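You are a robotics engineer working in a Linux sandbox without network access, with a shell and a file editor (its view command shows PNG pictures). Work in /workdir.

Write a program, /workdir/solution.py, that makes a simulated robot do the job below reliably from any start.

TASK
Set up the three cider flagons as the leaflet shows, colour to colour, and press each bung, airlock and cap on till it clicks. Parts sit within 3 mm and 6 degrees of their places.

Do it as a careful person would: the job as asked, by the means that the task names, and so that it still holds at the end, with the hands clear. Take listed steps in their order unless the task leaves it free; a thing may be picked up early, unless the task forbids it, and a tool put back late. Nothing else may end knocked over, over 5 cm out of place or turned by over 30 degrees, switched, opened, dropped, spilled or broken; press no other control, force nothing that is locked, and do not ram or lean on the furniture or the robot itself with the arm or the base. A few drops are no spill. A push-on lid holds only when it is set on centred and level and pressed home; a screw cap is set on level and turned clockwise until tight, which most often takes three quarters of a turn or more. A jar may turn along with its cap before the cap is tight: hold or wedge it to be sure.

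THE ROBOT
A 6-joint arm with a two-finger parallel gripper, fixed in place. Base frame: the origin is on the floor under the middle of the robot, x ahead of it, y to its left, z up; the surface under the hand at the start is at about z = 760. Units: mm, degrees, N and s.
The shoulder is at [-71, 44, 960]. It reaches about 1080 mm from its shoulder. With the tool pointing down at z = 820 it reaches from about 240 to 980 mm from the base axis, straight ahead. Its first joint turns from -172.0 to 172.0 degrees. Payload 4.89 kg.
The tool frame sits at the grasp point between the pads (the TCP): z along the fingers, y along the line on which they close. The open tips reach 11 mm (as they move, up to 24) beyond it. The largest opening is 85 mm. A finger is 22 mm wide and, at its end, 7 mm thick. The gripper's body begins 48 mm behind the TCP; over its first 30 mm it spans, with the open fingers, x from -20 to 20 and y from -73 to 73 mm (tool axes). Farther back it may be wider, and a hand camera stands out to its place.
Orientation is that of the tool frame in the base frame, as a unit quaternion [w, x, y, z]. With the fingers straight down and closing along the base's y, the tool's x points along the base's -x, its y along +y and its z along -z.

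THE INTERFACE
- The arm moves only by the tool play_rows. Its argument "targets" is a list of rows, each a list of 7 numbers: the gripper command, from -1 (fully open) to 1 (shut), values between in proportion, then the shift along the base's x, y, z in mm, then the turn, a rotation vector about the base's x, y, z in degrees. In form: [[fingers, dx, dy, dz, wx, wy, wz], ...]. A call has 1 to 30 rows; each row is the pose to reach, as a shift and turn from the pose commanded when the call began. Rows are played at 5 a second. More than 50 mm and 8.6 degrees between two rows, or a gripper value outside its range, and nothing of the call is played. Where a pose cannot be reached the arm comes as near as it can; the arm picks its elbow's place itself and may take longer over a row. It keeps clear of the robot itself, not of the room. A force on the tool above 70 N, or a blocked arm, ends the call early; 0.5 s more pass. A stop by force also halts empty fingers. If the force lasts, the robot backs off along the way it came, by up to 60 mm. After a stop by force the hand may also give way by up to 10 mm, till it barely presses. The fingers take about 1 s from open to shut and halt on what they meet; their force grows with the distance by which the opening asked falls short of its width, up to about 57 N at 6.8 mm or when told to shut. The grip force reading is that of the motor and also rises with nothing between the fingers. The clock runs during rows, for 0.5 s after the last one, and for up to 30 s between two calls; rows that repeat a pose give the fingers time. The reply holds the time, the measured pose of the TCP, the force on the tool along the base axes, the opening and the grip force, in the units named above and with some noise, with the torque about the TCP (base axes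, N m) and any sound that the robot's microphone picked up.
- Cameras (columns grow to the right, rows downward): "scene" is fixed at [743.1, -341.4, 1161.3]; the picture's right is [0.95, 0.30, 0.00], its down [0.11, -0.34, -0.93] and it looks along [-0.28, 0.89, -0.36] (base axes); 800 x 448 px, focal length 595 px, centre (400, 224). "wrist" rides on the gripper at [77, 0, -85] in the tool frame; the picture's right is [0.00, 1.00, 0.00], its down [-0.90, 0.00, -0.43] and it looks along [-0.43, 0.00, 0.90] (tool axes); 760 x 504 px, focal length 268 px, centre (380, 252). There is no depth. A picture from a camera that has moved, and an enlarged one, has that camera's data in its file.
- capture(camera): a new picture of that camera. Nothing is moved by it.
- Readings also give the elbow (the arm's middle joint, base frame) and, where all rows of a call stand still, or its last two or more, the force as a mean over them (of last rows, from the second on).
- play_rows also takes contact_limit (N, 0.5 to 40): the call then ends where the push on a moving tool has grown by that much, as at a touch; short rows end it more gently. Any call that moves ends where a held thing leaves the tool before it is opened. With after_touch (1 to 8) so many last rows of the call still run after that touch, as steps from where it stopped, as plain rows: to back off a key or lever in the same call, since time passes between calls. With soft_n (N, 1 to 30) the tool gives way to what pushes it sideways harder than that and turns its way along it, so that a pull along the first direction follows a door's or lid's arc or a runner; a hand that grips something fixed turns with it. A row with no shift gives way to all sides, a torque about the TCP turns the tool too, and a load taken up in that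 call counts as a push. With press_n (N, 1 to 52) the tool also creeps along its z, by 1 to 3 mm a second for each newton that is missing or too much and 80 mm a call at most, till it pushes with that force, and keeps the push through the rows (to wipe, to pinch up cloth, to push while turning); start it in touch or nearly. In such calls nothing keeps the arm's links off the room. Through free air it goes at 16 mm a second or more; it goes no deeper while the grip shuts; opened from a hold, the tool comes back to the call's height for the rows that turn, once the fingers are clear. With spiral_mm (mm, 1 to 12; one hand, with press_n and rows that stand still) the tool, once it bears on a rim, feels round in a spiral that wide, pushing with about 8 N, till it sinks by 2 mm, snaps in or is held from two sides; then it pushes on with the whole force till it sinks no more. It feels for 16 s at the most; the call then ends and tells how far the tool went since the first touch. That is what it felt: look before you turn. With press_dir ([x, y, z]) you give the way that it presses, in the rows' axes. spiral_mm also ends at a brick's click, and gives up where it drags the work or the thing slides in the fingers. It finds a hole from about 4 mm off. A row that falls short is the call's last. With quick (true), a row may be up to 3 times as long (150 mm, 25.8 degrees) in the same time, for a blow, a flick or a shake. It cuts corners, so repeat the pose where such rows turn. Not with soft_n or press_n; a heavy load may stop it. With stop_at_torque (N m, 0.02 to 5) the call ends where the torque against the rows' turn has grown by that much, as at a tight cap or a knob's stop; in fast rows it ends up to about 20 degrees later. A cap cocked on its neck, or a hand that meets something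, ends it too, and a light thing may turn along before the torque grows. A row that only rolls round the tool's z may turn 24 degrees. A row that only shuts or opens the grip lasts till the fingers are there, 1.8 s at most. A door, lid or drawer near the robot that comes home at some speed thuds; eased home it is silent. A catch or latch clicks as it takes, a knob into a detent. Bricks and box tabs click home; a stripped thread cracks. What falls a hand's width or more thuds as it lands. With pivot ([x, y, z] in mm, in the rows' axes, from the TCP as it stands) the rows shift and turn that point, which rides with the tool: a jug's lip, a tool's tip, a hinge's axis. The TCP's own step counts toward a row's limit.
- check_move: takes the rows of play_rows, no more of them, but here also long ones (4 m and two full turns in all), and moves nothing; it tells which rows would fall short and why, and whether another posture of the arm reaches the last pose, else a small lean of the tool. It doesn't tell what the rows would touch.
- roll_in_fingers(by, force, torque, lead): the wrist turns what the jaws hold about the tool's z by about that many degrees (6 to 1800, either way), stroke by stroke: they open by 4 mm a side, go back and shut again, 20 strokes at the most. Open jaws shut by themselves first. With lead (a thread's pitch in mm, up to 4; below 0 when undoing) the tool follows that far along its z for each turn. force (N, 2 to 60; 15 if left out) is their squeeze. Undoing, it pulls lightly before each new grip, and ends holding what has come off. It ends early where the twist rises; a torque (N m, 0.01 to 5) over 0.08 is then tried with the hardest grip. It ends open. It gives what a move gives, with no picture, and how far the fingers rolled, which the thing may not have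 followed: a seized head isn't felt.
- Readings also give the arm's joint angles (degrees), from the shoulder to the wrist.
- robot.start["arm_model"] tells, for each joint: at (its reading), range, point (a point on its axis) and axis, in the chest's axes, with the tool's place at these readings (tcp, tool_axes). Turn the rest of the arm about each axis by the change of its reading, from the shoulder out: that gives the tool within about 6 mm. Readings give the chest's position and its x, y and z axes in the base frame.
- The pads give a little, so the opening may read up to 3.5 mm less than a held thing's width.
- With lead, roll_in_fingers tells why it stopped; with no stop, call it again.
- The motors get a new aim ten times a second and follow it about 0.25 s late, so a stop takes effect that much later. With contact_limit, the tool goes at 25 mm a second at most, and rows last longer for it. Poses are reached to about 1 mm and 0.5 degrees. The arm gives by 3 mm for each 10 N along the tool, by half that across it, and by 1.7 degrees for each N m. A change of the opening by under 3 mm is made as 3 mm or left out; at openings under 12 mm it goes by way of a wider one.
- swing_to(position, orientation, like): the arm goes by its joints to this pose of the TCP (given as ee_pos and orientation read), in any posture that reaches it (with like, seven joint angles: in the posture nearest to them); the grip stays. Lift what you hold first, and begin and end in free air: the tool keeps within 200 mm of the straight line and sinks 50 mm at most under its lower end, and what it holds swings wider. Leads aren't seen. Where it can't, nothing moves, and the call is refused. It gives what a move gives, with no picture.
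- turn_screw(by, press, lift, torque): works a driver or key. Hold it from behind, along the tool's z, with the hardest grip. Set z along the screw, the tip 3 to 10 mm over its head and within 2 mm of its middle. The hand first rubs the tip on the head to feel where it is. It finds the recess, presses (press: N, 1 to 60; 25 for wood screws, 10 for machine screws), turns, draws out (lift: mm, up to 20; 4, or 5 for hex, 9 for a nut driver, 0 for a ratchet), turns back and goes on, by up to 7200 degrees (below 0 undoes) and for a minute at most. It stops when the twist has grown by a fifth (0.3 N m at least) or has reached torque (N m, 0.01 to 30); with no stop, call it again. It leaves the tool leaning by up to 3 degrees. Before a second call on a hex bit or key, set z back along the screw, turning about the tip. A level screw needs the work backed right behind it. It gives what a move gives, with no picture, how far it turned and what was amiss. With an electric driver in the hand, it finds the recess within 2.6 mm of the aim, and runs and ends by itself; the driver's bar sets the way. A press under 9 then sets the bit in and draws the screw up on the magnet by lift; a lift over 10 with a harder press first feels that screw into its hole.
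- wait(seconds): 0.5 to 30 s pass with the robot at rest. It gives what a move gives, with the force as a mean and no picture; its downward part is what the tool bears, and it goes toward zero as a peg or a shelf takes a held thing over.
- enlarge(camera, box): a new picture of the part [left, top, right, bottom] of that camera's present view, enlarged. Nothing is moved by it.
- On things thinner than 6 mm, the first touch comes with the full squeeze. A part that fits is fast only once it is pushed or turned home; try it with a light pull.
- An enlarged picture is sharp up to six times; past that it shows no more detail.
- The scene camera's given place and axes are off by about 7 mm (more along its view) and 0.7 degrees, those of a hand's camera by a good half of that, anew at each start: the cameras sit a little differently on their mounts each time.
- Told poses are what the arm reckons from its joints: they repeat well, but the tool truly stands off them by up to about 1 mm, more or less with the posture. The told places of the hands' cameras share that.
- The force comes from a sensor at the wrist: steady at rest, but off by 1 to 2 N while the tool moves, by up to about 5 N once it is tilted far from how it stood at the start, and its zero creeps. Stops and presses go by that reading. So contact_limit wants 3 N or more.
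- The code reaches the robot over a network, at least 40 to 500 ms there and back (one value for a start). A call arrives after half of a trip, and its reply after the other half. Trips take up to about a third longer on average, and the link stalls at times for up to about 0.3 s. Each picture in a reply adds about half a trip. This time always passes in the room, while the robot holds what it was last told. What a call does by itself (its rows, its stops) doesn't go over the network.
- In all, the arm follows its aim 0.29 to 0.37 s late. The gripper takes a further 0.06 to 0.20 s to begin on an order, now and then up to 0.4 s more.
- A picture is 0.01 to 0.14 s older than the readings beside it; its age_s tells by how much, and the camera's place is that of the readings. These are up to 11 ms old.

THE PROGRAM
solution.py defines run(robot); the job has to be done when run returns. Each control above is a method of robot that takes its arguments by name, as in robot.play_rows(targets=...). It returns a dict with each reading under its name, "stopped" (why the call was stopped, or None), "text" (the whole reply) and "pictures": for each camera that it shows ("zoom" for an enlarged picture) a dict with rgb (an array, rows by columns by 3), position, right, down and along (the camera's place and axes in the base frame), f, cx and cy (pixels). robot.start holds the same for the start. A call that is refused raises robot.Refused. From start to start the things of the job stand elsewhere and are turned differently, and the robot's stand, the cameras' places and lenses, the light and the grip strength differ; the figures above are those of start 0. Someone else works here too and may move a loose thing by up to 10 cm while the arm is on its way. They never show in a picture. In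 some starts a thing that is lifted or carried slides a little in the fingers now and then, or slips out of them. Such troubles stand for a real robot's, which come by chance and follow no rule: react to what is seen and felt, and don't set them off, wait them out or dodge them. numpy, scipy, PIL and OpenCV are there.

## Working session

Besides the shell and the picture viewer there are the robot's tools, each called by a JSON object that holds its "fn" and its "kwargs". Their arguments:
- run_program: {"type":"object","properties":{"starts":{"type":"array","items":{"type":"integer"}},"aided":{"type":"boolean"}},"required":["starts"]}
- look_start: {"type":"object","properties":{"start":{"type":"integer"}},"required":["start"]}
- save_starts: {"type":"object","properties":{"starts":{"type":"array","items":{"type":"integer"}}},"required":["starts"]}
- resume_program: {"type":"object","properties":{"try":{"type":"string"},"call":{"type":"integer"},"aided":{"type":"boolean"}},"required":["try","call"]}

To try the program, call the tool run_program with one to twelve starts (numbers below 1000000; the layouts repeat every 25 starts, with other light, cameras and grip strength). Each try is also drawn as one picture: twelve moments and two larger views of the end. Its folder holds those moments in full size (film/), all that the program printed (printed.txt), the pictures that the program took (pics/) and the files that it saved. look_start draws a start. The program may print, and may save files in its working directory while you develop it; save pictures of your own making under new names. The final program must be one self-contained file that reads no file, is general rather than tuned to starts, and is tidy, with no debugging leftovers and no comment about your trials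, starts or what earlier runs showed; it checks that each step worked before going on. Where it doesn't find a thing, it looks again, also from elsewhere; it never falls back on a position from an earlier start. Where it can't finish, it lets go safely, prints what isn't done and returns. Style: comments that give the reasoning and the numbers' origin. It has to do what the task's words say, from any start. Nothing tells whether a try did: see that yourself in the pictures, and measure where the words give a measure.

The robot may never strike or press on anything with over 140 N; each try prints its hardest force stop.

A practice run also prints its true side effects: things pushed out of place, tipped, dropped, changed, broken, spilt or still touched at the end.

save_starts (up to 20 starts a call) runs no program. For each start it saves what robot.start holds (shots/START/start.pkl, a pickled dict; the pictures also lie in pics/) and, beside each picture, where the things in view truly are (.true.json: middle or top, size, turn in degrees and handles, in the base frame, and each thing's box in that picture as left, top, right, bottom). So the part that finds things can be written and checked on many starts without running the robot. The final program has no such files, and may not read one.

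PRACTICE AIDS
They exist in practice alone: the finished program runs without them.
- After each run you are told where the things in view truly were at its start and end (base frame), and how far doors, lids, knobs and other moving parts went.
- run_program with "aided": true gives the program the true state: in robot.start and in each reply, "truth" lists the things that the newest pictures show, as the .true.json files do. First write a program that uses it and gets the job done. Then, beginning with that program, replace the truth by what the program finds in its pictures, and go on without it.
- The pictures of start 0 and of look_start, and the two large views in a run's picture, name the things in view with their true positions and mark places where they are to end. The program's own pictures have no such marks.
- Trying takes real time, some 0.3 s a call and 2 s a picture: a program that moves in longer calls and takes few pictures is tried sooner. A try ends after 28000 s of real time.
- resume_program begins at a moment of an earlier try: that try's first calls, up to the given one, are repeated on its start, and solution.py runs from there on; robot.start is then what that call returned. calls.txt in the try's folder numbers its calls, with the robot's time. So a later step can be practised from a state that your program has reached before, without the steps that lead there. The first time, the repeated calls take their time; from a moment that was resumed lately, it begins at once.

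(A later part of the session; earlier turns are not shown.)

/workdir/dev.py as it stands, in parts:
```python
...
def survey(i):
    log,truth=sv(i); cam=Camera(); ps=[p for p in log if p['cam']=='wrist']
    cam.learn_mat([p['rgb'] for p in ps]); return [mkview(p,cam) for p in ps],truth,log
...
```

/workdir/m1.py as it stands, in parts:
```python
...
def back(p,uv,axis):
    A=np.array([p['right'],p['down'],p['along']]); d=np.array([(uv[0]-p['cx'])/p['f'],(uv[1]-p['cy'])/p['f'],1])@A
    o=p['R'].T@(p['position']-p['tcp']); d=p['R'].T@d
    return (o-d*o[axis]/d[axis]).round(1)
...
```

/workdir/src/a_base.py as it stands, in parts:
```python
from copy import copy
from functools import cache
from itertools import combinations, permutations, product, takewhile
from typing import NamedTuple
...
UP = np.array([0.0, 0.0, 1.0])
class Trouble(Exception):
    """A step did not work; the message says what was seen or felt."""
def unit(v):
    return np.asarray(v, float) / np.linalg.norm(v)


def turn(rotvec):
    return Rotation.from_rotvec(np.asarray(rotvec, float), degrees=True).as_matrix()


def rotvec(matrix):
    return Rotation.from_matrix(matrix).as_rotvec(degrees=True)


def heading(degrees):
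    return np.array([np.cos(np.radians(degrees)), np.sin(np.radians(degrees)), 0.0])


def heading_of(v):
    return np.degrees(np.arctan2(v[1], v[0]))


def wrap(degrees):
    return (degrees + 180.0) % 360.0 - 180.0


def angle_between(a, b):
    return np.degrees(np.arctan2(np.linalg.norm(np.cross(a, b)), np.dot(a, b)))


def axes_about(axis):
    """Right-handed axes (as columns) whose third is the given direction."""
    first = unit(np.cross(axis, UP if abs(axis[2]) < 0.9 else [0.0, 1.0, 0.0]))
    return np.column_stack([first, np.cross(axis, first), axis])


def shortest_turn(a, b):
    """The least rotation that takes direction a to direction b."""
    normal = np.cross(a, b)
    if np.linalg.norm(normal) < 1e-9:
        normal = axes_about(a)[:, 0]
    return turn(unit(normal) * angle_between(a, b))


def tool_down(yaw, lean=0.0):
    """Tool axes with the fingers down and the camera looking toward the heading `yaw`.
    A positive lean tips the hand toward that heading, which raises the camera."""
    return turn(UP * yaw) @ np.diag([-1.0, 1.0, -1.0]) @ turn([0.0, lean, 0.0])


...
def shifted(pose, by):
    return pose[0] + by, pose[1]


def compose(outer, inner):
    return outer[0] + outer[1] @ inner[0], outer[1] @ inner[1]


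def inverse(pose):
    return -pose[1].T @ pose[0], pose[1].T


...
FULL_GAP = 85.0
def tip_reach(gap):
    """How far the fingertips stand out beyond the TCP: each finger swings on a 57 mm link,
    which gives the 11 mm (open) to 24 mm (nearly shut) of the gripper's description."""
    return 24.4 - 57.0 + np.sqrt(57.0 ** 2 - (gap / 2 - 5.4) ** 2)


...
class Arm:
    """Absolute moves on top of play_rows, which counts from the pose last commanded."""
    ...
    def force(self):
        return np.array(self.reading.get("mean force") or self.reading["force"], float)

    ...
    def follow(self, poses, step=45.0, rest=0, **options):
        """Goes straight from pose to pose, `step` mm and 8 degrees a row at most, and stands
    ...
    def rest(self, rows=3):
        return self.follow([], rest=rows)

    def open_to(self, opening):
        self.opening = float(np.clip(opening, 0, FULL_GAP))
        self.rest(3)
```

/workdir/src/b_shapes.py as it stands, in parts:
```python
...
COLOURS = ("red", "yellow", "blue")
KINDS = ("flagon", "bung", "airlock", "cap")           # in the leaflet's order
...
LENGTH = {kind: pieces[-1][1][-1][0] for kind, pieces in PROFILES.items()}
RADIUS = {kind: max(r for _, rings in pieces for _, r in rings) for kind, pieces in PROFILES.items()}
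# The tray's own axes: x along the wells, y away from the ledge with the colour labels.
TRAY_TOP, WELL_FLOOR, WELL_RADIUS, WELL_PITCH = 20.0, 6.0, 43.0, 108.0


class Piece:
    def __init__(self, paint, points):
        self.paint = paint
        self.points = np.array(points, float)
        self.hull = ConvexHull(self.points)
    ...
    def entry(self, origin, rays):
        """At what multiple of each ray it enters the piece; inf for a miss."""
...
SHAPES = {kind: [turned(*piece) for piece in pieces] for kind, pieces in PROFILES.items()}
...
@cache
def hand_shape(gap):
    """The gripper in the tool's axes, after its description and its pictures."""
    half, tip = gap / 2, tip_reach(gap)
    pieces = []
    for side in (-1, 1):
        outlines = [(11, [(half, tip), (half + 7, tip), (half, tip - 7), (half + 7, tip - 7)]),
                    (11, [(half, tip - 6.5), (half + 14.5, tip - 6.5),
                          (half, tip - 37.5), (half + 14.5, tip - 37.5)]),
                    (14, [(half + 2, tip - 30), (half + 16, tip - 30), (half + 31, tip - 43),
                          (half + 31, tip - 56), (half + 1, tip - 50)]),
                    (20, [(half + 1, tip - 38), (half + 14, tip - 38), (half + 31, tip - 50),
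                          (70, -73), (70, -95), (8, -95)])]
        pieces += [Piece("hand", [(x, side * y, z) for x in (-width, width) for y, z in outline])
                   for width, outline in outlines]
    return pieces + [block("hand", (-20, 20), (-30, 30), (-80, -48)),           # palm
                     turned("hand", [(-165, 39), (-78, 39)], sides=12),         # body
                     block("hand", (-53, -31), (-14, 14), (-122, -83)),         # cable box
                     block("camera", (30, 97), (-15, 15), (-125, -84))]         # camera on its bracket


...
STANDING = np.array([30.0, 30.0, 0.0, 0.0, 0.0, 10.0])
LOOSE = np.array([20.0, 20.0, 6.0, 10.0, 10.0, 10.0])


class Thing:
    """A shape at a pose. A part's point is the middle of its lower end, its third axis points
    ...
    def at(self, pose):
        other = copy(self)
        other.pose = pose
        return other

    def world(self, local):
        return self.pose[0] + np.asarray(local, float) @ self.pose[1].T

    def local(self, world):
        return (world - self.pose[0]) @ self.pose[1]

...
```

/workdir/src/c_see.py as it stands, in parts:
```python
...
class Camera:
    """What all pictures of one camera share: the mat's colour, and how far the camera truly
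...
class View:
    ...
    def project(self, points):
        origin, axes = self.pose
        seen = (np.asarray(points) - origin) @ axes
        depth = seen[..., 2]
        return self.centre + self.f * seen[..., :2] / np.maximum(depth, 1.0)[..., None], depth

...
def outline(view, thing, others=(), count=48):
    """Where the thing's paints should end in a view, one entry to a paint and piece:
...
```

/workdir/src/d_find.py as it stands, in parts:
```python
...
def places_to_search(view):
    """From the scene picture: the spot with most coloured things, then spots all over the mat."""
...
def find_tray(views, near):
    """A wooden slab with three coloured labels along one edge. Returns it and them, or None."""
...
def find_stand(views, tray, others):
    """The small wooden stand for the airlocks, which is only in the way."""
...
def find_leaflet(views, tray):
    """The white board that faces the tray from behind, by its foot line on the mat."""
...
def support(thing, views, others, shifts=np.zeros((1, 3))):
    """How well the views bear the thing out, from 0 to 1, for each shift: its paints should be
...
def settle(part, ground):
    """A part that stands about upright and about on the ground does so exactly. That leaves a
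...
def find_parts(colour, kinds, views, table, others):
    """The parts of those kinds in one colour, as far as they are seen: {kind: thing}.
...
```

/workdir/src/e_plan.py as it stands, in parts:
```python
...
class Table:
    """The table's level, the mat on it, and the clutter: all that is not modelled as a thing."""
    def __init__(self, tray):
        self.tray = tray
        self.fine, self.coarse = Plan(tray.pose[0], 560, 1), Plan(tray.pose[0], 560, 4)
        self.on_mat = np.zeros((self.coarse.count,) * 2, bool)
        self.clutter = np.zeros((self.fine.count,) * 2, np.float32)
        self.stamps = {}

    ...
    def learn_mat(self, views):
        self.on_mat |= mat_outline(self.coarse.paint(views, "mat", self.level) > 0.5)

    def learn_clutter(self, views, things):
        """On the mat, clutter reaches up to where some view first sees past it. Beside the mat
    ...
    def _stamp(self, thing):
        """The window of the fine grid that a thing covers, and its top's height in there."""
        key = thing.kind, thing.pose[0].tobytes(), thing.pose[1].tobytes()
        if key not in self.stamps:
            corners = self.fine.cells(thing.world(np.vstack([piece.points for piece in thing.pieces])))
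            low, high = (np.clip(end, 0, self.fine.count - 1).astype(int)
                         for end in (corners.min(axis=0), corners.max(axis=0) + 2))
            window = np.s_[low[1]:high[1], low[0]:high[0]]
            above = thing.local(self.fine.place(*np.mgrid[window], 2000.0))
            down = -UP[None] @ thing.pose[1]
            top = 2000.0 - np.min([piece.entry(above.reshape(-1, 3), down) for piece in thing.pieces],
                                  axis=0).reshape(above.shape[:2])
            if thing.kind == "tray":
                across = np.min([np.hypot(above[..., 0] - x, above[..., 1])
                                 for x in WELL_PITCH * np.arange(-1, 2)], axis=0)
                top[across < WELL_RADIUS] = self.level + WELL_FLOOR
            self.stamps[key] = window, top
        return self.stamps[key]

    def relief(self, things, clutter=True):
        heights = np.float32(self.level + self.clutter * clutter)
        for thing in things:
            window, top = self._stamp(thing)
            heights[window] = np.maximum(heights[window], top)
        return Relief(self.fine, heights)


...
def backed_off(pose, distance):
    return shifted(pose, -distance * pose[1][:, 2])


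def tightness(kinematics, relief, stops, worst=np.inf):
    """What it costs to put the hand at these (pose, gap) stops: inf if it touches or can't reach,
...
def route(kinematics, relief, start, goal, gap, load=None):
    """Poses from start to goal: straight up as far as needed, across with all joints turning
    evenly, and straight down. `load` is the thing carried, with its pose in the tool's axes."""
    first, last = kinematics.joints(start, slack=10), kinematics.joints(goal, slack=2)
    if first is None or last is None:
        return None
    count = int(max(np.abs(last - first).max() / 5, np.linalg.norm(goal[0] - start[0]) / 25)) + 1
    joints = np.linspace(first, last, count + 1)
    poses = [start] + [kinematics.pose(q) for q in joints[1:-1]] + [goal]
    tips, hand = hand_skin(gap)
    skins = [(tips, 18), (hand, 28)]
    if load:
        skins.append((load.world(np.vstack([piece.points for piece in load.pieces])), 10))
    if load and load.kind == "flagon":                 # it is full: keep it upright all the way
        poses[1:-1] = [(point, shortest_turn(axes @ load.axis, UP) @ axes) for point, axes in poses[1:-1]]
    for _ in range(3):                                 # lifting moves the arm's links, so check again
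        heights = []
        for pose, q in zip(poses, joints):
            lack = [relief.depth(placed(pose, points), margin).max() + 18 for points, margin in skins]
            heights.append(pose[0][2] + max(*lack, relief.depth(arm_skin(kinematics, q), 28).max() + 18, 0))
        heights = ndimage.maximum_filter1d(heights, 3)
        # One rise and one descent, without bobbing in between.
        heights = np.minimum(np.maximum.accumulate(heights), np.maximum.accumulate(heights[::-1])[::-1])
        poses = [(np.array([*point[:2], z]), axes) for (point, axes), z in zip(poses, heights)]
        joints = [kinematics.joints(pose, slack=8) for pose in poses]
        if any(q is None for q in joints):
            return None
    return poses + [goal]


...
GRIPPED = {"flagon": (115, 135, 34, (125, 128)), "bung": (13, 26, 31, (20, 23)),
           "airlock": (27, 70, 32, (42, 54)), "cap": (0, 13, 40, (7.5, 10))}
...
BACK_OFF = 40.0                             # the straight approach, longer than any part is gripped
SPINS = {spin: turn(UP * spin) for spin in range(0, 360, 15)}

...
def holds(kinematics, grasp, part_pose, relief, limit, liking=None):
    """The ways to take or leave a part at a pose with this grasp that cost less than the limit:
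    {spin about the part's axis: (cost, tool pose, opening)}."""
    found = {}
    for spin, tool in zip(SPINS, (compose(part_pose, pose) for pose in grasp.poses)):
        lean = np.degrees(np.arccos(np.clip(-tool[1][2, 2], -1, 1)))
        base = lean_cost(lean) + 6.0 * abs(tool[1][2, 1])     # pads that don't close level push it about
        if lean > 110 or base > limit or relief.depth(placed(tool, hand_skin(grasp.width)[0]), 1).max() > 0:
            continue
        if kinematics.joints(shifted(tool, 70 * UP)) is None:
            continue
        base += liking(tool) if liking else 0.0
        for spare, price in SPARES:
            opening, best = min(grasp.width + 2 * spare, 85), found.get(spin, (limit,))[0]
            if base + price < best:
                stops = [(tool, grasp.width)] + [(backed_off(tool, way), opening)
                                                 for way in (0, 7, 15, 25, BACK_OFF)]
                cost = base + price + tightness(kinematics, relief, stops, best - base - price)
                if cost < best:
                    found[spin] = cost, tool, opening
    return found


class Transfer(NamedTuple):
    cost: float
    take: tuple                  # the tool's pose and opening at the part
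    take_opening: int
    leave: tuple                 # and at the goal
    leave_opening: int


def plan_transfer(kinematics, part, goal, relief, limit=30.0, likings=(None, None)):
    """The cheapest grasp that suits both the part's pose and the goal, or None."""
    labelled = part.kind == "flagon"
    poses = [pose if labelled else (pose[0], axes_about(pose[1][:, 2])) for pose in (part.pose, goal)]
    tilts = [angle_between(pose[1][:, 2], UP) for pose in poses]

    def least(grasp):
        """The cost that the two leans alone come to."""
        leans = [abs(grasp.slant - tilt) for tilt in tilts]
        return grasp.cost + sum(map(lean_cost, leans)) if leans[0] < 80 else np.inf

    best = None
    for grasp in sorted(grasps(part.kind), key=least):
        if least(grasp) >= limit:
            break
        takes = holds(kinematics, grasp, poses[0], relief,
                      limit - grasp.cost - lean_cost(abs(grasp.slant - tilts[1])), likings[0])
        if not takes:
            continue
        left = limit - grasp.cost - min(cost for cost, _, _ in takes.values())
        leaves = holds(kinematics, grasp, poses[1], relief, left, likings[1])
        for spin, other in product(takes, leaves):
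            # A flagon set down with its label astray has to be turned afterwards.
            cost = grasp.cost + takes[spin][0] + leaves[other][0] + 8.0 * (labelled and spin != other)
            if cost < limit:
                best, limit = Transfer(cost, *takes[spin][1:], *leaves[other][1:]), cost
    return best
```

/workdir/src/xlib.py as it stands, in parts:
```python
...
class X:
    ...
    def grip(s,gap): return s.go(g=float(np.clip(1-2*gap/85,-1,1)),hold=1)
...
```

```bash
cd /workdir; mkdir -p old; mv src/e1.py src/e2.py src/e3.py src/e4.py src/xlib.py old/; mv m?.py old/
python - <<'E'
p='src/e_plan.py'; s=open(p).read()
s=s.replace("self.clutter = np.zeros((self.fine.count,) * 2, np.float32)","self.clutter = 300.0                           # till it has been seen: higher than the leaflet")
s=s.replace("key = thing.kind, thing.pose[0].tobytes()","key = thing.size, thing.pose[0].tobytes()")
s=s.replace("heights = np.float32(self.level + self.clutter * clutter)","heights = np.full((self.fine.count,) * 2, self.level + self.clutter * clutter, np.float32)")
s=s.replace("    return poses + [goal]\n","    # The arm lags by two rows; standing that long at both corners keeps it from cutting them.\n    return poses[:1] * 2 + poses + poses[-1:] * 2 + [goal]\n")
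s=s.replace("shifted(tool, 70 * UP)","shifted(tool, HOVER * UP)")
s=s.replace("SPINS = {","HOVER = 75.0                                # from so high a held part shows clear of its seat\nSPINS = {")
open(p,'w').write(s)
p='src/b_shapes.py'; s=open(p).read()
s=s.replace('''@cache
def hand_shape''','''@cache
def stack_shape(count):
    """A flagon with the parts that are home on it: the first `count` kinds."""
    return [Piece(piece.paint, piece.points + UP * (SEATED[kind] - WELL_FLOOR))
            for kind in KINDS[:count] for piece in SHAPES[kind]]


@cache
def hand_shape''')
s=s.replace('''WELL_PITCH = 20.0, 6.0, 43.0, 108.0
''','''WELL_PITCH = 20.0, 6.0, 43.0, 108.0

# The height of each part's lower end above the mat when it is home, and when it just meets
# what takes it. The plug and the stem go in all the way, the cap down to its 2 mm thick top.
SEATED = {"flagon": WELL_FLOOR, "bung": 128.0, "airlock": 132.0, "cap": 191.0}
MOUTH = {"flagon": TRAY_TOP, "bung": 141.0, "airlock": 154.0, "cap": 202.0}
''')
open(p,'w').write(s)
p='src/a_base.py'; s=open(p).read()
s+='''
    def home_in(self, pose):
        """Takes out the millimetre or so by which the arm misses its aim."""
        for _ in range(3):
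            miss = pose[0] - self.pose[0]
            if np.linalg.norm(miss[:2]) > 0.25:
                self.follow([shifted(self.aim, miss)], rest=1)
'''
open(p,'w').write(s)
E
cat > src/f_bench.py <<'E'


# ------------------------------------------------------------------------------------------
# Keeping track of the table
# ------------------------------------------------------------------------------------------

# In the tool's axes: the middle of the part of the hand's picture that the fingers leave free.
SIGHT = unit([-0.16, 0.0, 1.0])


def from_about(wish):
    """A dislike for views from other sides than that heading."""
    return lambda side: abs(wrap(side - wish)) / 10


class Bench:
    """What is known of the things on the table, and the looks that keep it up to date."""

    def __init__(self, robot):
        self.robot, self.arm, self.camera = robot, Arm(robot), Camera()
        self.kinematics = self.arm.kinematics
        self.lens = View(robot.start["pictures"]["wrist"], self.camera)
        self.eye = compose(inverse(self.arm.pose), self.lens.told)
        self.table = None
        self.fixed = []              # tray, its labels, leaflet and stand
        self.stacks = {}             # colour: the flagon in its well with all that is home on it
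        self.home = set()            # (colour, kind) of the parts in the stacks
        self.loose = {}              # (colour, kind): each other part that has been found
        self.held = None             # the part in the fingers, with its pose in the tool's axes

    def things(self, *without):
        return [thing for thing in (*self.fixed, *self.stacks.values(), *self.loose.values())
                if thing not in without]

    def missing(self):
        return [key for key in product(COLOURS, KINDS) if key not in self.home and key not in self.loose]

    def go(self, goal):
        poses = route(self.kinematics, self.table.relief(self.things()), self.arm.aim, goal,
                      round(max(self.arm.opening, self.arm.gap)), self.held)
        if poses is None:
            raise Trouble("the arm finds no clear way")
        self.move(poses, step=25.0 if self.held else 45.0, rest=2)

    def move(self, poses, **options):
        stop = self.arm.follow(poses, **options)
        if stop:
            raise Trouble(stop)

    def look(self, about=None):
        """A picture from the hand. About a thing it is enlarged, with 25 mm of its surroundings."""
        if about is None:
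            picture = self.robot.capture(camera="wrist")["pictures"]["wrist"]
        else:
            lens = self.lens
            lens.told = compose(self.arm.pose, self.eye)
            pixels, depth = lens.project(about.world(np.vstack([piece.points for piece in about.pieces])))
            span = np.ptp(pixels, axis=0) + 2 * 25 * lens.f / depth.mean()
            half = lens.size / 2 * np.clip(np.max(span / lens.size), 0.2, 1.0)
            middle = np.clip((pixels.min(axis=0) + pixels.max(axis=0)) / 2, half, lens.size - half)
            box = np.concatenate([middle - half, middle + half]).astype(int).tolist()
            picture = self.robot.enlarge(camera="wrist", box=box)["pictures"]["zoom"]
        view = View(picture, self.camera)
        view.hand = Thing("hand", None, compose(view.told, inverse(self.eye)),
                          hand_shape(round(min(self.arm.gap, FULL_GAP))))
        return view

    def face(self, target, slope, distance, dislike, subject=None):
        """Takes the camera to look at a point from about that slope (off the vertical) and distance,
        from the side that is least disliked and not hidden. Returns that side's heading."""
        relief, others = self.table.relief(self.things()), self.table.relief(self.things(subject))
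        wishes = []
        for side, (steeper, farther) in product(range(0, 360, 15), np.ndindex(4, 3)):
            off = np.radians(slope * (1 - 0.3 * steeper))
            way = np.sin(off) * heading(side) + np.cos(off) * UP
            hidden = subject and others.depth(target + np.outer(np.arange(20, 200, 6), way), 5).max() > 0
            wishes.append((dislike(side) + slope / 12 * steeper + 1.5 * farther + 8.0 * bool(hidden),
                           side, way, distance * (1 + 0.3 * farther)))
        now, best = self.kinematics.joints(self.arm.aim, slack=20), (np.inf,)
        gap = round(self.arm.opening)
        for handicap, side, way, far in sorted(wishes, key=lambda wish: wish[0]):
            for yaw in range(0, 360, 30) if handicap < best[0] else ():
                axes = tool_down(yaw)
                axes = shortest_turn(axes @ SIGHT, -way) @ axes
                pose = target + far * way - axes @ self.eye[0], axes
                joints = self.kinematics.joints(pose)
                if joints is not None:
                    cost = handicap + (0.0 if now is None else np.abs(joints - now).max() / 90)
                    if cost < best[0]:                 # 20 mm more room below than a grasp asks for
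                        cost += tightness(self.kinematics, relief,
                                          [(shifted(pose, -20 * UP), gap), (pose, gap)], worst=0.0)
                    if cost < best[0] and route(self.kinematics, relief, self.arm.aim, pose, gap):
                        best = cost, side, pose
        if best[0] == np.inf:
            raise Trouble("the camera can't be brought to look there")
        self.go(best[2])
        return best[1]

    def ring(self, middle, sides, slope, distance):
        """Views of a point from several sides, as far as these can be reached."""
        views = []
        for side in sides:
            self.face(middle, slope, distance, from_about(side))
            views.append(self.look())
        return views

    def find_furniture(self):
        """Finds the tray, the leaflet and the stand, and the parts that show at a first survey."""
        scene = View(self.robot.start["pictures"]["scene"], Camera())
        scene.camera.learn_mat([scene.rgb])
        # Nothing is known yet of what stands about the hand, so it first goes straight up.
        point, axes = self.arm.aim
        self.move([(np.array([*point[:2], max(point[2], TABLE_GUESS + 375)]), axes)], rest=2)
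        for place in places_to_search(scene):
            self.table = Table(Thing("tray", None, (np.array([*place[:2], TABLE_GUESS]), np.eye(3))))
            try:
                views = self.ring(place, [heading_of(self.kinematics.base - place)], 15, 480)
                self.camera.learn_mat([views[0].rgb])
            except Trouble:
                continue
            self.fixed = find_tray(views, place) or []
            if self.fixed:
                break
        else:
            raise Trouble("the tray is not to be seen")
        tray = self.fixed[0]
        self.table = Table(tray)
        views += self.ring(self.middle, self.front + np.arange(0, 360, 60), 30, 520)
        self.camera.learn_mat([view.rgb for view in views])
        fit(self.fixed, views, reaches=(15, 12, 8, 5, 3, 2, 2), calibrate=True)
        leaflet = find_leaflet(views, tray)
        more = [thing for thing in (leaflet, find_stand(views, tray, [leaflet] * bool(leaflet))) if thing]
        fit(more, views, self.fixed, reaches=(15, 10, 6, 4, 3))
        self.fixed += more
        self.find_missing(views)
        self.table.learn_clutter(views, self.things())
        # Near views with the hand leaning every way tell the camera's mount from the table's level.
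        views += self.ring(tray.middle, self.front + np.array([-100, -35, 35, 100]), 45, 300)
        fit(self.things(), views, reaches=(4, 3, 2, 1.5), calibrate=True)
        self.find_missing(views)

    @property
    def front(self):
        """The heading of the tray's side with the colour labels."""
        return heading_of(-self.table.tray.pose[1][:, 1])

    @property
    def middle(self):
        """The middle of the working space, which the leaflet bounds at the back."""
        return self.table.tray.world([0, -60, 0])

    def find_missing(self, views):
        self.table.learn_mat(views)
        for kinds, colour in product((KINDS[:1], KINDS[1:]), COLOURS):
            wanted = [kind for kind in kinds if (colour, kind) in self.missing()]
            found = find_parts(colour, wanted, views, self.table, self.things()) if wanted else {}
            for kind, part in found.items():
                self.loose[colour, kind] = part
                if kind == "flagon":
                    read_label(part, views, self.things(part))

    def forget_moved(self, views):
        """Forgets the parts whose places are in plain view and empty. Returns them."""
        shifts = np.array(list(product((-3, 0, 3), (-3, 0, 3), (0,))), float)
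        gone = []
        for key, part in self.loose.items():
            others = self.things(part)
            shown = sum(len(entry[1]) for view in views for entry in outline(view, part, others)
                        if entry[0] == part.colour)
            if shown >= 20 and support(part, views, others, shifts).max() < 0.2:
                gone.append(key)
        return [self.loose.pop(key) for key in gone]

    def search(self, attempt):
        """Surveys the table again: first as a whole, then its quarters from nearer by."""
        if attempt % 2 == 0:
            views = self.ring(self.middle, self.front + 20 * attempt + np.arange(30, 390, 60), 30, 520)
        else:
            views = []
            for side in self.front + 20 * attempt + np.arange(25, 385, 90):
                views += self.ring(self.middle + 230 * heading(side), side + np.array([90, 180, 270]), 30, 380)
        self.forget_moved(views)
        self.find_missing(views)
        self.table.learn_clutter(views, self.things())

    def close_views(self, thing, target, slope, dislike):
        """Goes to two near views at right angles. Returns their whole and their enlarged pictures."""
        whole, enlarged = [], []
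        for _ in range(2):
            first = self.face(target, slope, 190 + thing.size, dislike, thing)
            whole.append(self.look())
            enlarged.append(self.look(thing))

            def dislike(side, first=first):
                return 6 * abs(heading(side) @ heading(first))
        return whole, enlarged

    def inspect(self, key):
        """Looks closely at a loose part, and returns it with its exact pose."""
        colour, kind = key
        for _ in range(3):
            part = self.loose[key]
            was, others = part.middle, self.things(part)
            whole, views = self.close_views(part, was, 30, lambda side: 0.0)
            ground = self.table.relief(self.fixed, clutter=False)
            fit([part], views, others, reaches=(8, 5, 3))
            score = support(part, views, others)[0]
            if score < 0.55:                           # moved, or mistaken from afar
                other = find_parts(colour, [kind], whole + views, self.table, others).get(kind)
                if other and support(other, whole + views, others)[0] > score + 0.05:
                    self.loose[key] = part = other
                    score = support(other, whole + views, others)[0]
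            if score < 0.3:
                del self.loose[key]
                raise Trouble(f"the {part} is no longer where it was seen")
            gone = self.forget_moved(whole)
            if gone:
                raise Trouble(f"the {gone[0]} is no longer where it was seen")
            if np.linalg.norm(part.middle - was) < 15:                 # so it was in the enlargements
                near = [other for other in self.loose.values() if other is not part
                        and np.linalg.norm(other.middle - was) < part.size + other.size + 50]
                fit([settle(part, ground), *near], views + whole, self.things(part, *near), reaches=(3, 2, 1.5))
                if kind == "flagon":
                    self.find_label(part, views)
                return part
        raise Trouble(f"the {part} does not keep still")

    def find_label(self, flagon, views):
        """Goes round a flagon till both ends of its label have been seen."""
        for _ in range(4):
            self.face(flagon.world(45 * UP), 50, 260, from_about(heading_of(flagon.pose[1][:, 0])), flagon)
            views = views + [self.look(flagon)]
            if read_label(flagon, views, self.things(flagon)) > 0.4:
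                return

    def inspect_stack(self, colour):
        """Places a stack exactly. Its top shows against the room only from the side."""
        stack = self.stacks[colour]
        top = stack.world(UP * (2 * stack.local_middle[2] - 25))
        _, views = self.close_views(stack, top, 55, from_about(self.front + 45))
        stack.freedom = np.array([2.0, 2.0, 0.0, 0.0, 0.0, 0.0])
        return fit([stack], views, self.things(stack), reaches=(4, 2.5, 1.5))[0]
E
cat > src/g_job.py <<'E'


# ------------------------------------------------------------------------------------------
# The job
# ------------------------------------------------------------------------------------------

# By how much the opening asked falls short of the width. 4 mm give about 25 N, which holds the
# light parts without squashing rubber or thin plastic; the 6 N flagon gets the full grip.
SQUEEZE = {"flagon": 12.0, "bung": 4.5, "airlock": 5.0, "cap": 4.5}
# The push with which a part is set in, less than makes it slide in that grip, and how deep it
# then is at the least if it has found its way in.
SET_IN = {"flagon": (5.0, 9.0), "bung": (12.0, 2.0), "airlock": (7.0, 12.0), "cap": (10.0, 4.0)}
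PRESS_GAP = 20               # the fingertips then bear on bung, cup and cap alike
HARDEST_PRESS = 58.0         # push fits take up to 45 N; the robot stops by itself at 70
TRIES = 7


class Job(Bench):
    def __init__(self, robot):
        super().__init__(robot)
        self.tries = Counter()
        self.parked = Counter()
        self.handy = {}              # (colour, kind): where a part was when it was found easy to fit
        self.way_back = None         # where the held part came from

    # -- choosing the next step

    def work(self):
        self.find_furniture()
        while True:
            # A set goes no further than its first part that has been given up.
            wanted = [key for colour in COLOURS for key in takewhile(
                lambda key: self.tries[key] < TRIES,
                [(colour, kind) for kind in KINDS if (colour, kind) not in self.home])]
            if not wanted:
                return
            wanted.sort(key=lambda key: (KINDS.index(key[1]), self.tries[key] // 3))
            lost = [key for key in wanted if key not in self.loose]
            try:
                if lost:
                    self.tries.update(lost)
                    self.search(self.tries[lost[0]] - 1)
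                elif awkward := [key for key in wanted if self.is_awkward(key)]:
                    key = min(awkward, key=lambda key: self.parked[key])
                    self.parked[key] += 1
                    self.park(key)
                else:
                    self.tries[wanted[0]] += 1
                    self.set_up(wanted[0])
            except Trouble as trouble:
                print(f"Trying again: {trouble}")
                self.recover()

    def seat(self, colour, kind):
        """The pose of a part that is home."""
        tray = self.table.tray
        label = next(thing for thing in self.fixed if thing.colour == colour)
        well = tray.world([WELL_PITCH * round(tray.local(label.middle)[0] / WELL_PITCH), 0, 0])
        x, y, _ = self.stacks[colour].pose[0] if colour in self.stacks else well
        return np.array([x, y, self.table.level + SEATED[kind]]), turn(UP * self.front)

    def is_on_seat(self, part):
        off = part.pose[0] - self.seat(part.colour, part.kind)[0]
        return (np.hypot(*off[:2]) < 3 and angle_between(part.axis, UP) < 8
                and -4 < off[2] < MOUTH[part.kind] - SEATED[part.kind] - 1)

    def relief_at_turn_of(self, part):
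        """The room as it will be when the part's turn has come, at its fullest."""
        rank = KINDS.index(part.kind)
        stacks = [Thing("flagon", colour, self.seat(colour, "flagon"), stack_shape(count))
                  for colour in COLOURS if (count := rank + (colour != part.colour))]
        later = [other for other in self.loose.values()
                 if other is not part and KINDS.index(other.kind) >= rank]
        return self.table.relief(self.fixed + stacks + later)

    def plan_seating(self, part, relief, limit=30.0):
        def before_leaflet(tool):                      # its drawings have the parts' own colours
            return 0.7 * max(0.0, tool[1][:, 0] @ heading(self.front))
        return plan_transfer(self.kinematics, part, self.seat(part.colour, part.kind), relief, limit,
                             (None, before_leaflet))

    def is_awkward(self, key):
        """Whether a small part lies in a flagon's way, or will be hard to fit from where it lies."""
        part = self.loose[key]
        if (part.kind == "flagon" or self.parked[key] >= 5 or self.is_on_seat(part)
                or np.linalg.norm(self.handy.get(key, np.inf) - part.middle) < 5):
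            return False
        points = part.world(np.vstack([piece.points for piece in part.pieces]))
        wells = [self.seat(colour, "flagon")[0] for colour in COLOURS if colour not in self.stacks]
        if any(np.hypot(*(points - well)[:, :2].T).min() < WELL_RADIUS + 7 for well in wells):
            return True
        # A grasp that costs under 11 has 2 mm or more to spare all round.
        if not self.plan_seating(part, self.relief_at_turn_of(part), 30.0 if self.parked[key] else 11.0):
            return True
        self.handy[key] = part.middle
        return False

    # -- laying parts aside

    def free_spots(self, part):
        """Spots on the mat with room for the hand, the roomiest first."""
        plan, level = self.table.coarse, self.table.level
        stacks = [Thing("flagon", colour, self.seat(colour, "flagon"), stack_shape(4)) for colour in COLOURS]
        heights = self.table.relief(self.things(part) + stacks).grown[0][::plan.cell, ::plan.cell] - level
        low, tall = (plan.cell * ndimage.distance_transform_edt(heights < h) for h in (3, 60))
        points = plan.points(level)
        reach = np.hypot(*(points - self.kinematics.base)[..., :2].T).T
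        worth = (np.minimum(low, 80) + 0.4 * np.minimum(tall, 170)
                 - 0.05 * np.linalg.norm(points - self.middle, axis=2)
                 - 0.3 * np.maximum(np.abs(reach - 600) - 180, 0))
        worth[low < part.size + 12] = -np.inf
        while worth.max() > -np.inf:
            spot = points[np.unravel_index(np.argmax(worth), worth.shape)]
            worth[np.linalg.norm(points - spot, axis=2) < 70] = -np.inf
            yield spot

    def plan_parking(self, part):
        """A pose on the mat from which the part is easy to fit, and the transfer to it, or None."""
        # Airlocks only rest safely on their side, and a part on its head takes two quarter turns.
        lying = part.kind == "airlock" or angle_between(part.axis, UP) > 125
        axes = [heading(a) for a in range(0, 360, 45)] if lying else [UP]
        relief, later = self.table.relief(self.things(part)), self.relief_at_turn_of(part)
        best, least = None, 45.0
        for spot in islice(self.free_spots(part), 4):
            for axis in axes:
                point = spot + (RADIUS[part.kind] * UP - LENGTH[part.kind] / 2 * axis) * lying
                goal = point, axes_about(axis)
                onward = self.plan_seating(part.at(goal), later, min(least, 16.0))
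                there = onward and plan_transfer(self.kinematics, part, goal, relief,
                                                 min(least - onward.cost - 0.5, 30.0))
                if there:
                    best, least = (goal, there), there.cost + onward.cost
            if best:
                break
        return best

    def park(self, key):
        """Lays a part on a free spot; where the fingers have no room for that, its nearest neighbour."""
        part = self.inspect(key)
        plan = self.plan_parking(part)
        if not plan:
            near = {other: np.linalg.norm(self.loose[other].middle - part.middle) - self.loose[other].size
                    for other in self.loose if other != key}
            for other in sorted((other for other in near if near[other] < 100), key=near.get):
                if self.plan_parking(self.loose[other]):
                    part = self.inspect(other)
                    plan = self.plan_parking(part)
                    break
        if not plan:
            raise Trouble(f"there is no room to take hold of the {part}")
        goal, transfer = plan
        self.take(part, transfer)
        self.lay_down(goal, transfer.leave, transfer.leave_opening)

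    # -- handling

    def take(self, part, transfer):
        arm, kind = self.arm, part.kind
        arm.open_to(transfer.take_opening)
        self.go(backed_off(transfer.take, BACK_OFF))
        # A last look, for the part may have been moved while the arm was on its way.
        view, others = self.look(part), self.things(part)
        seen = part.at(part.pose)
        seen.freedom = np.minimum(part.freedom, [2.0, 2.0, 0.5, 1.0, 1.0, 2.0])
        fit([seen], [view], others, reaches=(4, 2.5, 1.5))
        if support(seen, [view], others)[0] < 0.3 or np.linalg.norm(seen.middle - part.middle) > 3:
            raise Trouble(f"the {part} is no longer where it was seen")
        tool = compose(seen.pose, compose(inverse(part.pose), transfer.take))
        self.move([backed_off(tool, BACK_OFF)], rest=1)
        miss = backed_off(tool, BACK_OFF)[0] - arm.pose[0]
        stop = arm.follow([shifted(tool, miss)], step=4.0, contact_limit=5.0)
        if stop and np.linalg.norm(arm.pose[0] - tool[0]) > 2.5:
            arm.follow([backed_off(arm.aim, BACK_OFF)])
            raise Trouble(f"the fingers met something on their way to the {part}")
        arm.open_to(transfer.width - SQUEEZE[kind])
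        if not self.grips() or arm.gap > transfer.width + 3:
            gap = arm.gap
            arm.open_to(transfer.take_opening)
            arm.follow([backed_off(arm.aim, BACK_OFF)])
            raise Trouble(f"the fingers shut to {gap:.0f} mm on the {part}")
        # The flat pads bring the part's axis, or its middle if taken end to end, midway between them.
        point, axes = compose(inverse(arm.pose), seen.pose)
        if abs(axes[1, 2]) < 0.5:
            squared = shortest_turn(axes[:, 2], unit(axes[:, 2] * [1, 0, 1])) @ axes
            pinch = UP * np.mean(GRIPPED[kind][:2])
            point, axes = (point + axes @ pinch) * [1, 0, 1] - squared @ pinch, squared
        self.held = self.loose.pop((part.colour, kind)).at((point, axes))
        self.way_back = seen.pose, tool, transfer.take_opening
        self.move([shifted(arm.aim, 12 * UP)], step=4.0)
        self.move([shifted(arm.aim, (HOVER - 12) * UP)], step=15.0, rest=2)
        self.look_at_held()

    def grips(self):
        return self.arm.gap > self.arm.opening + 1.2

    def look_at_held(self):
        """Measures how the part sits in the fingers, where it may have slid or swivelled."""
        if not self.grips():
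            raise Trouble(f"the {self.held} has slipped out of the fingers")
        part = self.held.at(compose(self.arm.pose, self.held.pose))
        view = self.look(part)
        part.pose, part.freedom = compose(view.hand.pose, self.held.pose), IN_FINGERS
        fit([part], [view], self.things(), reaches=(6, 4, 2.5, 1.5, 1.5), axes=view.hand.pose[1])
        self.held.pose = compose(inverse(view.hand.pose), part.pose)
        return view

    def tool_for(self, goal, planned):
        """The tool's pose near the planned one that puts the held part's axis on the goal's."""
        axes = shortest_turn(planned[1] @ self.held.axis, goal[1][:, 2]) @ planned[1]
        return goal[0] - axes @ self.held.pose[0], axes

    def lower(self, tool, above, push):
        """Takes the tool to so far above a pose and lowers it till it bears with that push.
        Returns how far above the pose it has come to rest."""
        over = shifted(tool, above * UP)
        self.move([shifted(tool, HOVER * UP), over], step=15.0, rest=2)
        self.arm.home_in(over)
        # The arm gives by 0.5 mm for each newton; 6 mm more allow for a part that has slid.
        self.arm.follow([shifted(self.arm.aim, -(above + 0.5 * push + 6) * UP)], step=2.0, contact_limit=push)
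        if not self.grips():
            raise Trouble(f"the {self.held} has slipped out of the fingers")
        return self.arm.pose[0][2] - tool[0][2]

    def let_go(self, opening):
        part = self.held.at(compose(self.arm.pose, self.held.pose))
        self.arm.open_to(opening)
        self.held, self.loose[part.colour, part.kind] = None, part
        part.freedom = LOOSE
        self.move([backed_off(self.arm.aim, BACK_OFF)], step=10.0)

    def lay_down(self, goal, planned, opening):
        self.go(shifted(self.tool_for(goal, planned), HOVER * UP))
        self.look_at_held()
        self.lower(self.tool_for(goal, planned), 10.0, 4.0)
        self.let_go(opening)

    def recover(self):
        """Puts a part that is still held back where it was, and frees the hand."""
        if self.held and self.grips():
            try:
                self.lay_down(*self.way_back)
            except Trouble:
                if self.held:
                    self.arm.follow([shifted(self.arm.aim, -400 * UP)], step=4.0, contact_limit=4.0)
                    self.let_go(self.arm.gap + 12)
        self.held = None

    # -- fitting

    def set_up(self, key):
        colour, kind = key
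        part = self.inspect(key)
        if kind == "flagon":
            # The label has to face the front within 6 degrees; half of that is left for error.
            if self.is_on_seat(part) and abs(wrap(heading_of(part.pose[1][:, 0]) - self.front)) <= 3:
                self.stacks[colour] = self.loose.pop(key)
                self.home.add(key)
            else:
                self.set_in(part)
            return
        if not self.is_on_seat(part):
            self.set_in(part)
        self.press(key)

    def set_in(self, part):
        colour, kind = part.colour, part.kind
        transfer = self.plan_seating(part, self.table.relief(self.things(part)))
        if not transfer:
            self.handy.pop((colour, kind), None)
            raise Trouble(f"no grasp brings the {part} to its place")
        self.take(part, transfer)
        push, sure = SET_IN[kind]
        depth = MOUTH[kind] - SEATED[kind]
        self.go(shifted(self.tool_for(self.seat(colour, kind), transfer.leave), HOVER * UP))
        for attempt in range(3):
            view = self.look_at_held()
            tool = self.tool_for(self.seat(colour, kind), transfer.leave)
            if self.lower(tool, depth + 6, push) < depth - sure:
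                return self.let_go(transfer.leave_opening)
            self.move([shifted(tool, HOVER * UP)], step=15.0, rest=2)
        raise Trouble(f"the {part} does not find its way in")

    def press(self, key):
        """Presses a part that sits on its seat straight down with the fingertips till it clicks.
        In the grip it would slide before that."""
        (colour, kind), arm = key, self.arm
        part = self.loose[key]
        top = self.seat(colour, kind)[0] + UP * (LENGTH[kind] + tip_reach(PRESS_GAP))
        play = MOUTH[kind] - SEATED[kind]
        relief, now = self.table.relief(self.things()), self.kinematics.joints(arm.aim, slack=20)

        def cost(pose):
            joints = self.kinematics.joints(pose)
            return np.inf if joints is None else np.abs(joints - now).max() / 180 + tightness(
                self.kinematics, relief, [(shifted(pose, UP * (play + 4)), PRESS_GAP)])

        tool = min(((top, tool_down(yaw)) for yaw in range(0, 360, 15)), key=cost)
        self.move([shifted(arm.aim, UP * max(0.0, top[2] + play + 20 - arm.aim[0][2]))])
        arm.open_to(PRESS_GAP)
        self.go(shifted(tool, UP * (play + 10)))
        arm.home_in(shifted(tool, UP * (play + 10)))
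        arm.heard.clear()
        free = arm.force[2]
        arm.follow([shifted(arm.aim, -UP * (play + 14))], step=2.0, contact_limit=4.0)
        proud = arm.pose[0][2] - top[2]
        if -2.5 < proud < play:
            while not arm.heard and arm.force[2] - free < HARDEST_PRESS and arm.pose[0][2] > top[2] - 8:
                if arm.follow([shifted(arm.aim, -2.5 * UP)], step=1.25, rest=1):
                    break
        clicked = any("snap" in sound or "click" in sound for sound in arm.heard)
        self.move([shifted(tool, UP * (play + 25))], step=8.0)
        if not clicked:
            raise Trouble(f"the {part} has not clicked; its top was met {proud:.0f} mm above its place")
        del self.loose[key]
        self.home.add(key)
        self.stacks[colour] = Thing("flagon", colour, self.stacks[colour].pose,
                                    stack_shape(KINDS.index(kind) + 1))
        self.inspect_stack(colour)

    def withdraw(self):
        """Lifts the empty hand over the leaflet's height, clear of everything."""
        point, axes = self.arm.aim
        self.arm.follow([(np.array([*point[:2], max(point[2], TABLE_GUESS + 330)]), axes)], rest=2)


def run(robot):
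    job = Job(robot)
    try:
        job.work()
    except (Trouble, robot.Refused) as trouble:
        print(f"Stopped: {trouble}")
        job.recover()
    job.withdraw()
    undone = [f"{colour} {kind}" for kind in KINDS for colour in COLOURS if (colour, kind) not in job.home]
    print(f"Not in place: {', '.join(undone)}." if undone else "All three flagons are set up.")
E
python - <<'E'
p='src/a_base.py'; s=open(p).read()
s=s.replace("from copy import copy","from collections import Counter\nfrom copy import copy").replace("combinations, permutations","combinations, islice, permutations")
open(p,'w').write(s)
p='src/b_shapes.py'; s=open(p).read()
s=s.replace("10.0, 10.0, 10.0])\n","10.0, 10.0, 10.0])\nIN_FINGERS = np.array([2.0, 0.5, 2.0, 0.5, 3.0, 0.5])       # in the tool's axes\n")
open(p,'w').write(s)
p='src/e_plan.py'; s=open(p).read()
s=s.replace("    cost: float\n","    cost: float\n    width: float                 # of the part between the pads\n").replace("Transfer(cost, *takes","Transfer(cost, grasp.width, *takes")
open(p,'w').write(s)
E
cat > src/z_debug.py <<'E'


# ---- development only
import pickle, time, traceback, os
np.set_printoptions(precision=1, suppress=True, linewidth=200, legacy='1.25')
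LOG = []; TRUTH = {'now': []}; CALL = [0]; VERBOSE = True
class Spy:
    def __init__(s, r): s._r = r; s.start = r.start; s.Refused = r.Refused
    def __getattr__(s, n):
        f = getattr(s._r, n)
        def g(**kw):
            out = f(**kw); CALL[0] += 1
            if out.get('pictures') and 'truth' in out: TRUTH['now'] = out['truth']
            TRUTH['clock'] = out.get('clock', 0)
            extra = [l for l in out['text'].splitlines() if l.startswith('heard')]
            if n == 'play_rows' and (extra or out['stopped'] and 'as much as was asked' not in out['stopped']):
                say('   !', extra, (out['stopped'] or '')[:150], 'F', out['force'])
            return out
        return g
def say(*a): print('%d t%.0f' % (CALL[0], TRUTH.get('clock', 0)), *a, flush=True)
def err(thing):
    nm = {'flagon': 'stoneware flagon', 'cap': 'dust cap', 'stand': 'airlock stand'}.get(thing.kind, thing.kind)
    if thing.kind == 'flagon': thing = Thing('flagon', thing.colour, thing.pose)
    ts = [t for t in TRUTH['now'] if t['name'] == nm]
    if not ts: return ''
    t = min(ts, key=lambda t: np.linalg.norm(t['centre'] - thing.middle))
    s = 'err %s tilt %.0f/%d' % (thing.middle - t['centre'], angle_between(thing.axis, UP), t['tilt'])
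    if thing.kind == 'flagon': s += ' label %.0f' % wrap(heading_of(thing.pose[1][:, 0]) - t['yaw'] + 90)
    return s
def dump(t): return None if t is None else (t.kind, t.colour, t.pose, len(t.pieces), t.freedom)
def hook(name, after=None, before=None):
    f = getattr(Job, name)
    def g(self, *a, **k):
        if before: before(self, *a)
        r = f(self, *a, **k)
        if after: after(self, r, *a)
        return r
    setattr(Job, name, g)
def logview(j, v, about=None):
    LOG.append(dict(call=CALL[0], zoom=about is not None, told=v.told, f=v.f, centre=v.centre, hand=v.hand.pose, gap=j.arm.gap, mount=j.camera.mount.copy(), mat=j.camera.mat,
                    about=dump(about), things=[dump(t) for t in j.things()], held=dump(j.held), truth=TRUTH['now']))
hook('look', logview)
hook('find_furniture', lambda j, r: say('survey: level %.1f' % j.table.level, 'mount', j.camera.mount.round(2).tolist(), 'missing', j.missing(), 'cpu %.0f' % time.process_time()))
hook('search', lambda j, r, a: say('search', a, 'missing', j.missing()))
hook('inspect', lambda j, r, k: say('inspect', r, 'at', j.table.tray.local(r.middle), err(r), 'free' if r.freedom is LOOSE else ''))
hook('inspect_stack', lambda j, r, c: say('  stack', c, '%.2f' % r, err(j.stacks[c]), j.table.tray.local(j.stacks[c].pose[0])))
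hook('park', before=lambda j, k: say('PARK', k))
hook('take', before=lambda j, p, t: say('  take cost %.1f lean %.0f/%.0f open %d/%d' % (t.cost, angle_between(t.take[1][:, 2], -UP), angle_between(t.leave[1][:, 2], -UP), t.take_opening, t.leave_opening)))
def b_held(j): j._h = j.held.at(j.held.pose)
hook('look_at_held', lambda j, v: say('  held gap %.1f/%.0fN' % (j.arm.gap, j.arm.reading['gripper_force']), 'moved', j.held.middle - j._h.middle, rotvec(j.held.pose[1] @ j._h.pose[1].T), err(j.held.at(compose(v.hand.pose, j.held.pose)))), b_held)
hook('lower', lambda j, r, tool, *a: say('  lowered to %.1f' % r, 'xy', (j.arm.pose[0] - tool[0])[:2], 'F', j.arm.force))
hook('press', lambda j, r, k: say('  pressed', k))
_fit, _support, _read = fit, support, read_label
def read_label(*a):
    r = _read(*a); say('  label %.2f' % r, a[0].colour, err(a[0])); return r
_run = run
def run(robot):
    try: _run(Spy(robot))
    except Exception: traceback.print_exc(); print(traceback.format_exc())
    pickle.dump(LOG, open('log.pkl', 'wb')); say('end cpu %.0f' % time.process_time())
E
cat > build.sh <<'E'
#!/bin/bash
cd /workdir; cat src/[a-h]_*.py > solution.py; [ "$1" = dev ] && cat src/z_debug.py >> solution.py; python -m py_compile solution.py; wc -l solution.py
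E
chmod +x build.sh; ./build.sh dev
```

```text
1842 solution.py
```

{"fn": "run_program", "kwargs": {"starts": [3], "aided": true}}

```text
start 3: the program ran to its end; ended at 1082 s after 553 calls; force stops 0; side effects: none; picture: runs/011_start3/film.png
truly, at the start (base frame, mm): stoneware flagon middle [502.0, 720.0, 807.0], turned -4.0 degrees; stoneware flagon middle [594.0, 844.0, 807.0], turned -130.0 degrees; stoneware flagon middle [324.0, 557.0, 807.0], turned -1.0 degrees; bung middle [745.0, 295.0, 753.0], turned -57.0 degrees; airlock middle [592.0, 376.0, 756.0], turned -177.0 degrees; dust cap middle [689.0, 340.0, 746.0], turned -11.0 degrees; bung middle [400.0, 473.0, 753.0], turned -47.0 degrees; airlock middle [451.0, 489.0, 756.0], turned -151.0 degrees; dust cap middle [894.0, 309.0, 746.0], turned -173.0 degrees; bung middle [782.0, 552.0, 753.0], turned 7.0 degrees; airlock middle [613.0, 417.0, 756.0], turned -142.0 degrees; dust cap middle [680.0, 206.0, 746.0], turned -178.0 degrees; apple middle [105.0, 630.0, 792.0], turned 130.0 degrees; apple middle [169.0, 694.0, 791.0], turned -145.0 degrees; quince middle [258.0, 774.0, 801.0], turned 44.0 degrees
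truly, at the end (base frame, mm): stoneware flagon middle [577.0, 638.0, 813.0], turned -45.0 degrees; stoneware flagon middle [489.0, 379.0, 807.0], turned -105.0 degrees; stoneware flagon middle [730.0, 484.0, 813.0], turned -44.0 degrees; bung middle [747.0, 296.0, 753.0], turned -52.0 degrees; airlock middle [591.0, 376.0, 756.0], turned -174.0 degrees; dust cap middle [689.0, 340.0, 746.0], turned -11.0 degrees; bung middle [400.0, 473.0, 753.0], turned -47.0 degrees; airlock middle [437.0, 481.0, 756.0], turned -152.0 degrees; dust cap middle [894.0, 309.0, 746.0], turned -173.0 degrees; bung middle [471.0, 517.0, 754.0], turned -157.0 degrees; airlock middle [609.0, 414.0, 756.0], turned -134.0 degrees; dust cap middle [680.0, 206.0, 746.0], turned -178.0 degrees; cider flagons leaflet middle [923.0, 632.0, 873.0], turned -42.0 degrees; airlock stand middle [815.0, 413.0, 755.0], turned -45.0 degrees
truly, parts that move: left balance pan turns from -10 (shut) to 10 (open) degrees: 0 at the start, 0 to 0 on the way, 0 at the end
pect blue bung at [109.   -0.4 131. ] err [ 14.3  62.4 -87.4] tilt 12/152 free
433 t0   label 0.72 yellow err [-2.3  1.2 -5.8] tilt 0/10 label 7
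433 t0 inspect yellow flagon at [-4.4 -6.8 73.5] err [-2.3  1.2 -5.8] tilt 0/10 label 7 
433 t0   take cost 0.0 lean 0/0 open 52/52
434 t862    ! ['heard: thud']  F [-2.4, 0.5, 0.8]
443 t0   held gap 32.4/48N moved [-0.4  0.6 -0.2] [-0.1  0.5  0. ] err [-0.8  0.4 -0.8] tilt 0/1 label 15
445 t0   held gap 32.4/48N moved [-1.2  0.1  1.3] [ 0.1 -4.8  0. ] err [-0.4 -0.5 -1.7] tilt 5/1 label 15
450 t892   lowered to 1.6 xy [0.3 0.9] F [-0.8  0.8 -5.5]
452 t896 PARK ('blue', 'bung')
Trying again: the yellow airlock is no longer where it was seen
458 t0 PARK ('blue', 'bung')
464 t0 inspect blue bung at [109.1  -0.7 131.1] err [-17.9 188.2 117.8] tilt 14/0 free
Trying again: there is no room to take hold of the blue bung
464 t0 PARK ('blue', 'bung')
470 t0 inspect blue bung at [108.8  -0.3 130.7] err [-17.8 188.6 117.3] tilt 15/0 free
Trying again: there is no room to take hold of the blue bung
476 t0 inspect red bung at [ 254.4 -120.8   13. ] err [-0.4  0.5 -0.3] tilt 0/0 
476 t0   take cost 1.6 lean 0/0 open 49/49
Trying again: the fingers shut to 26 mm on the red bung
492 t0 inspect red bung at [ 254.6 -120.9   13. ] err [-0.3  0.3 -0.3] tilt 0/0 
492 t0   take cost 1.6 lean 0/0 open 49/49
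Trying again: the fingers shut to 27 mm on the red bung
506 t0 inspect red bung at [ 254.4 -120.8   13. ] err [-0.4  0.4 -0.3] tilt 0/0 
506 t0   take cost 1.6 lean 0/0 open 49/49
Trying again: the fingers shut to 26 mm on the red bung
520 t0 inspect blue bung at [108.8   0.  130.1] err [-17.6 188.9 116.8] tilt 11/0 free
Trying again: no grasp brings the blue bung to its place
526 t0 inspect blue bung at [108.6  -0.1 130.2] err [-17.8 188.9 116.9] tilt 11/0 free
Trying again: no grasp brings the blue bung to its place
532 t0 inspect blue bung at [108.6  -0.  130. ] err [-17.8 189.  116.7] tilt 11/0 free
Trying again: no grasp brings the blue bung to its place
538 t0 inspect red bung at [ 254.2 -120.7   13. ] err [-0.4  0.7 -0.3] tilt 0/0 
538 t0   take cost 1.6 lean 0/0 open 49/49
Trying again: the fingers shut to 27 mm on the red bung
552 t0 inspect blue bung at [108.9  -0.2 130.2] err [-17.6 188.7 116.8] tilt 12/0 free
Trying again: no grasp brings the blue bung to its place
Not in place: yellow flagon, red bung, yellow bung, blue bung, red airlock, yellow airlock, blue airlock, red cap, yellow cap, blue cap.
553 t1082 end cpu 91
```

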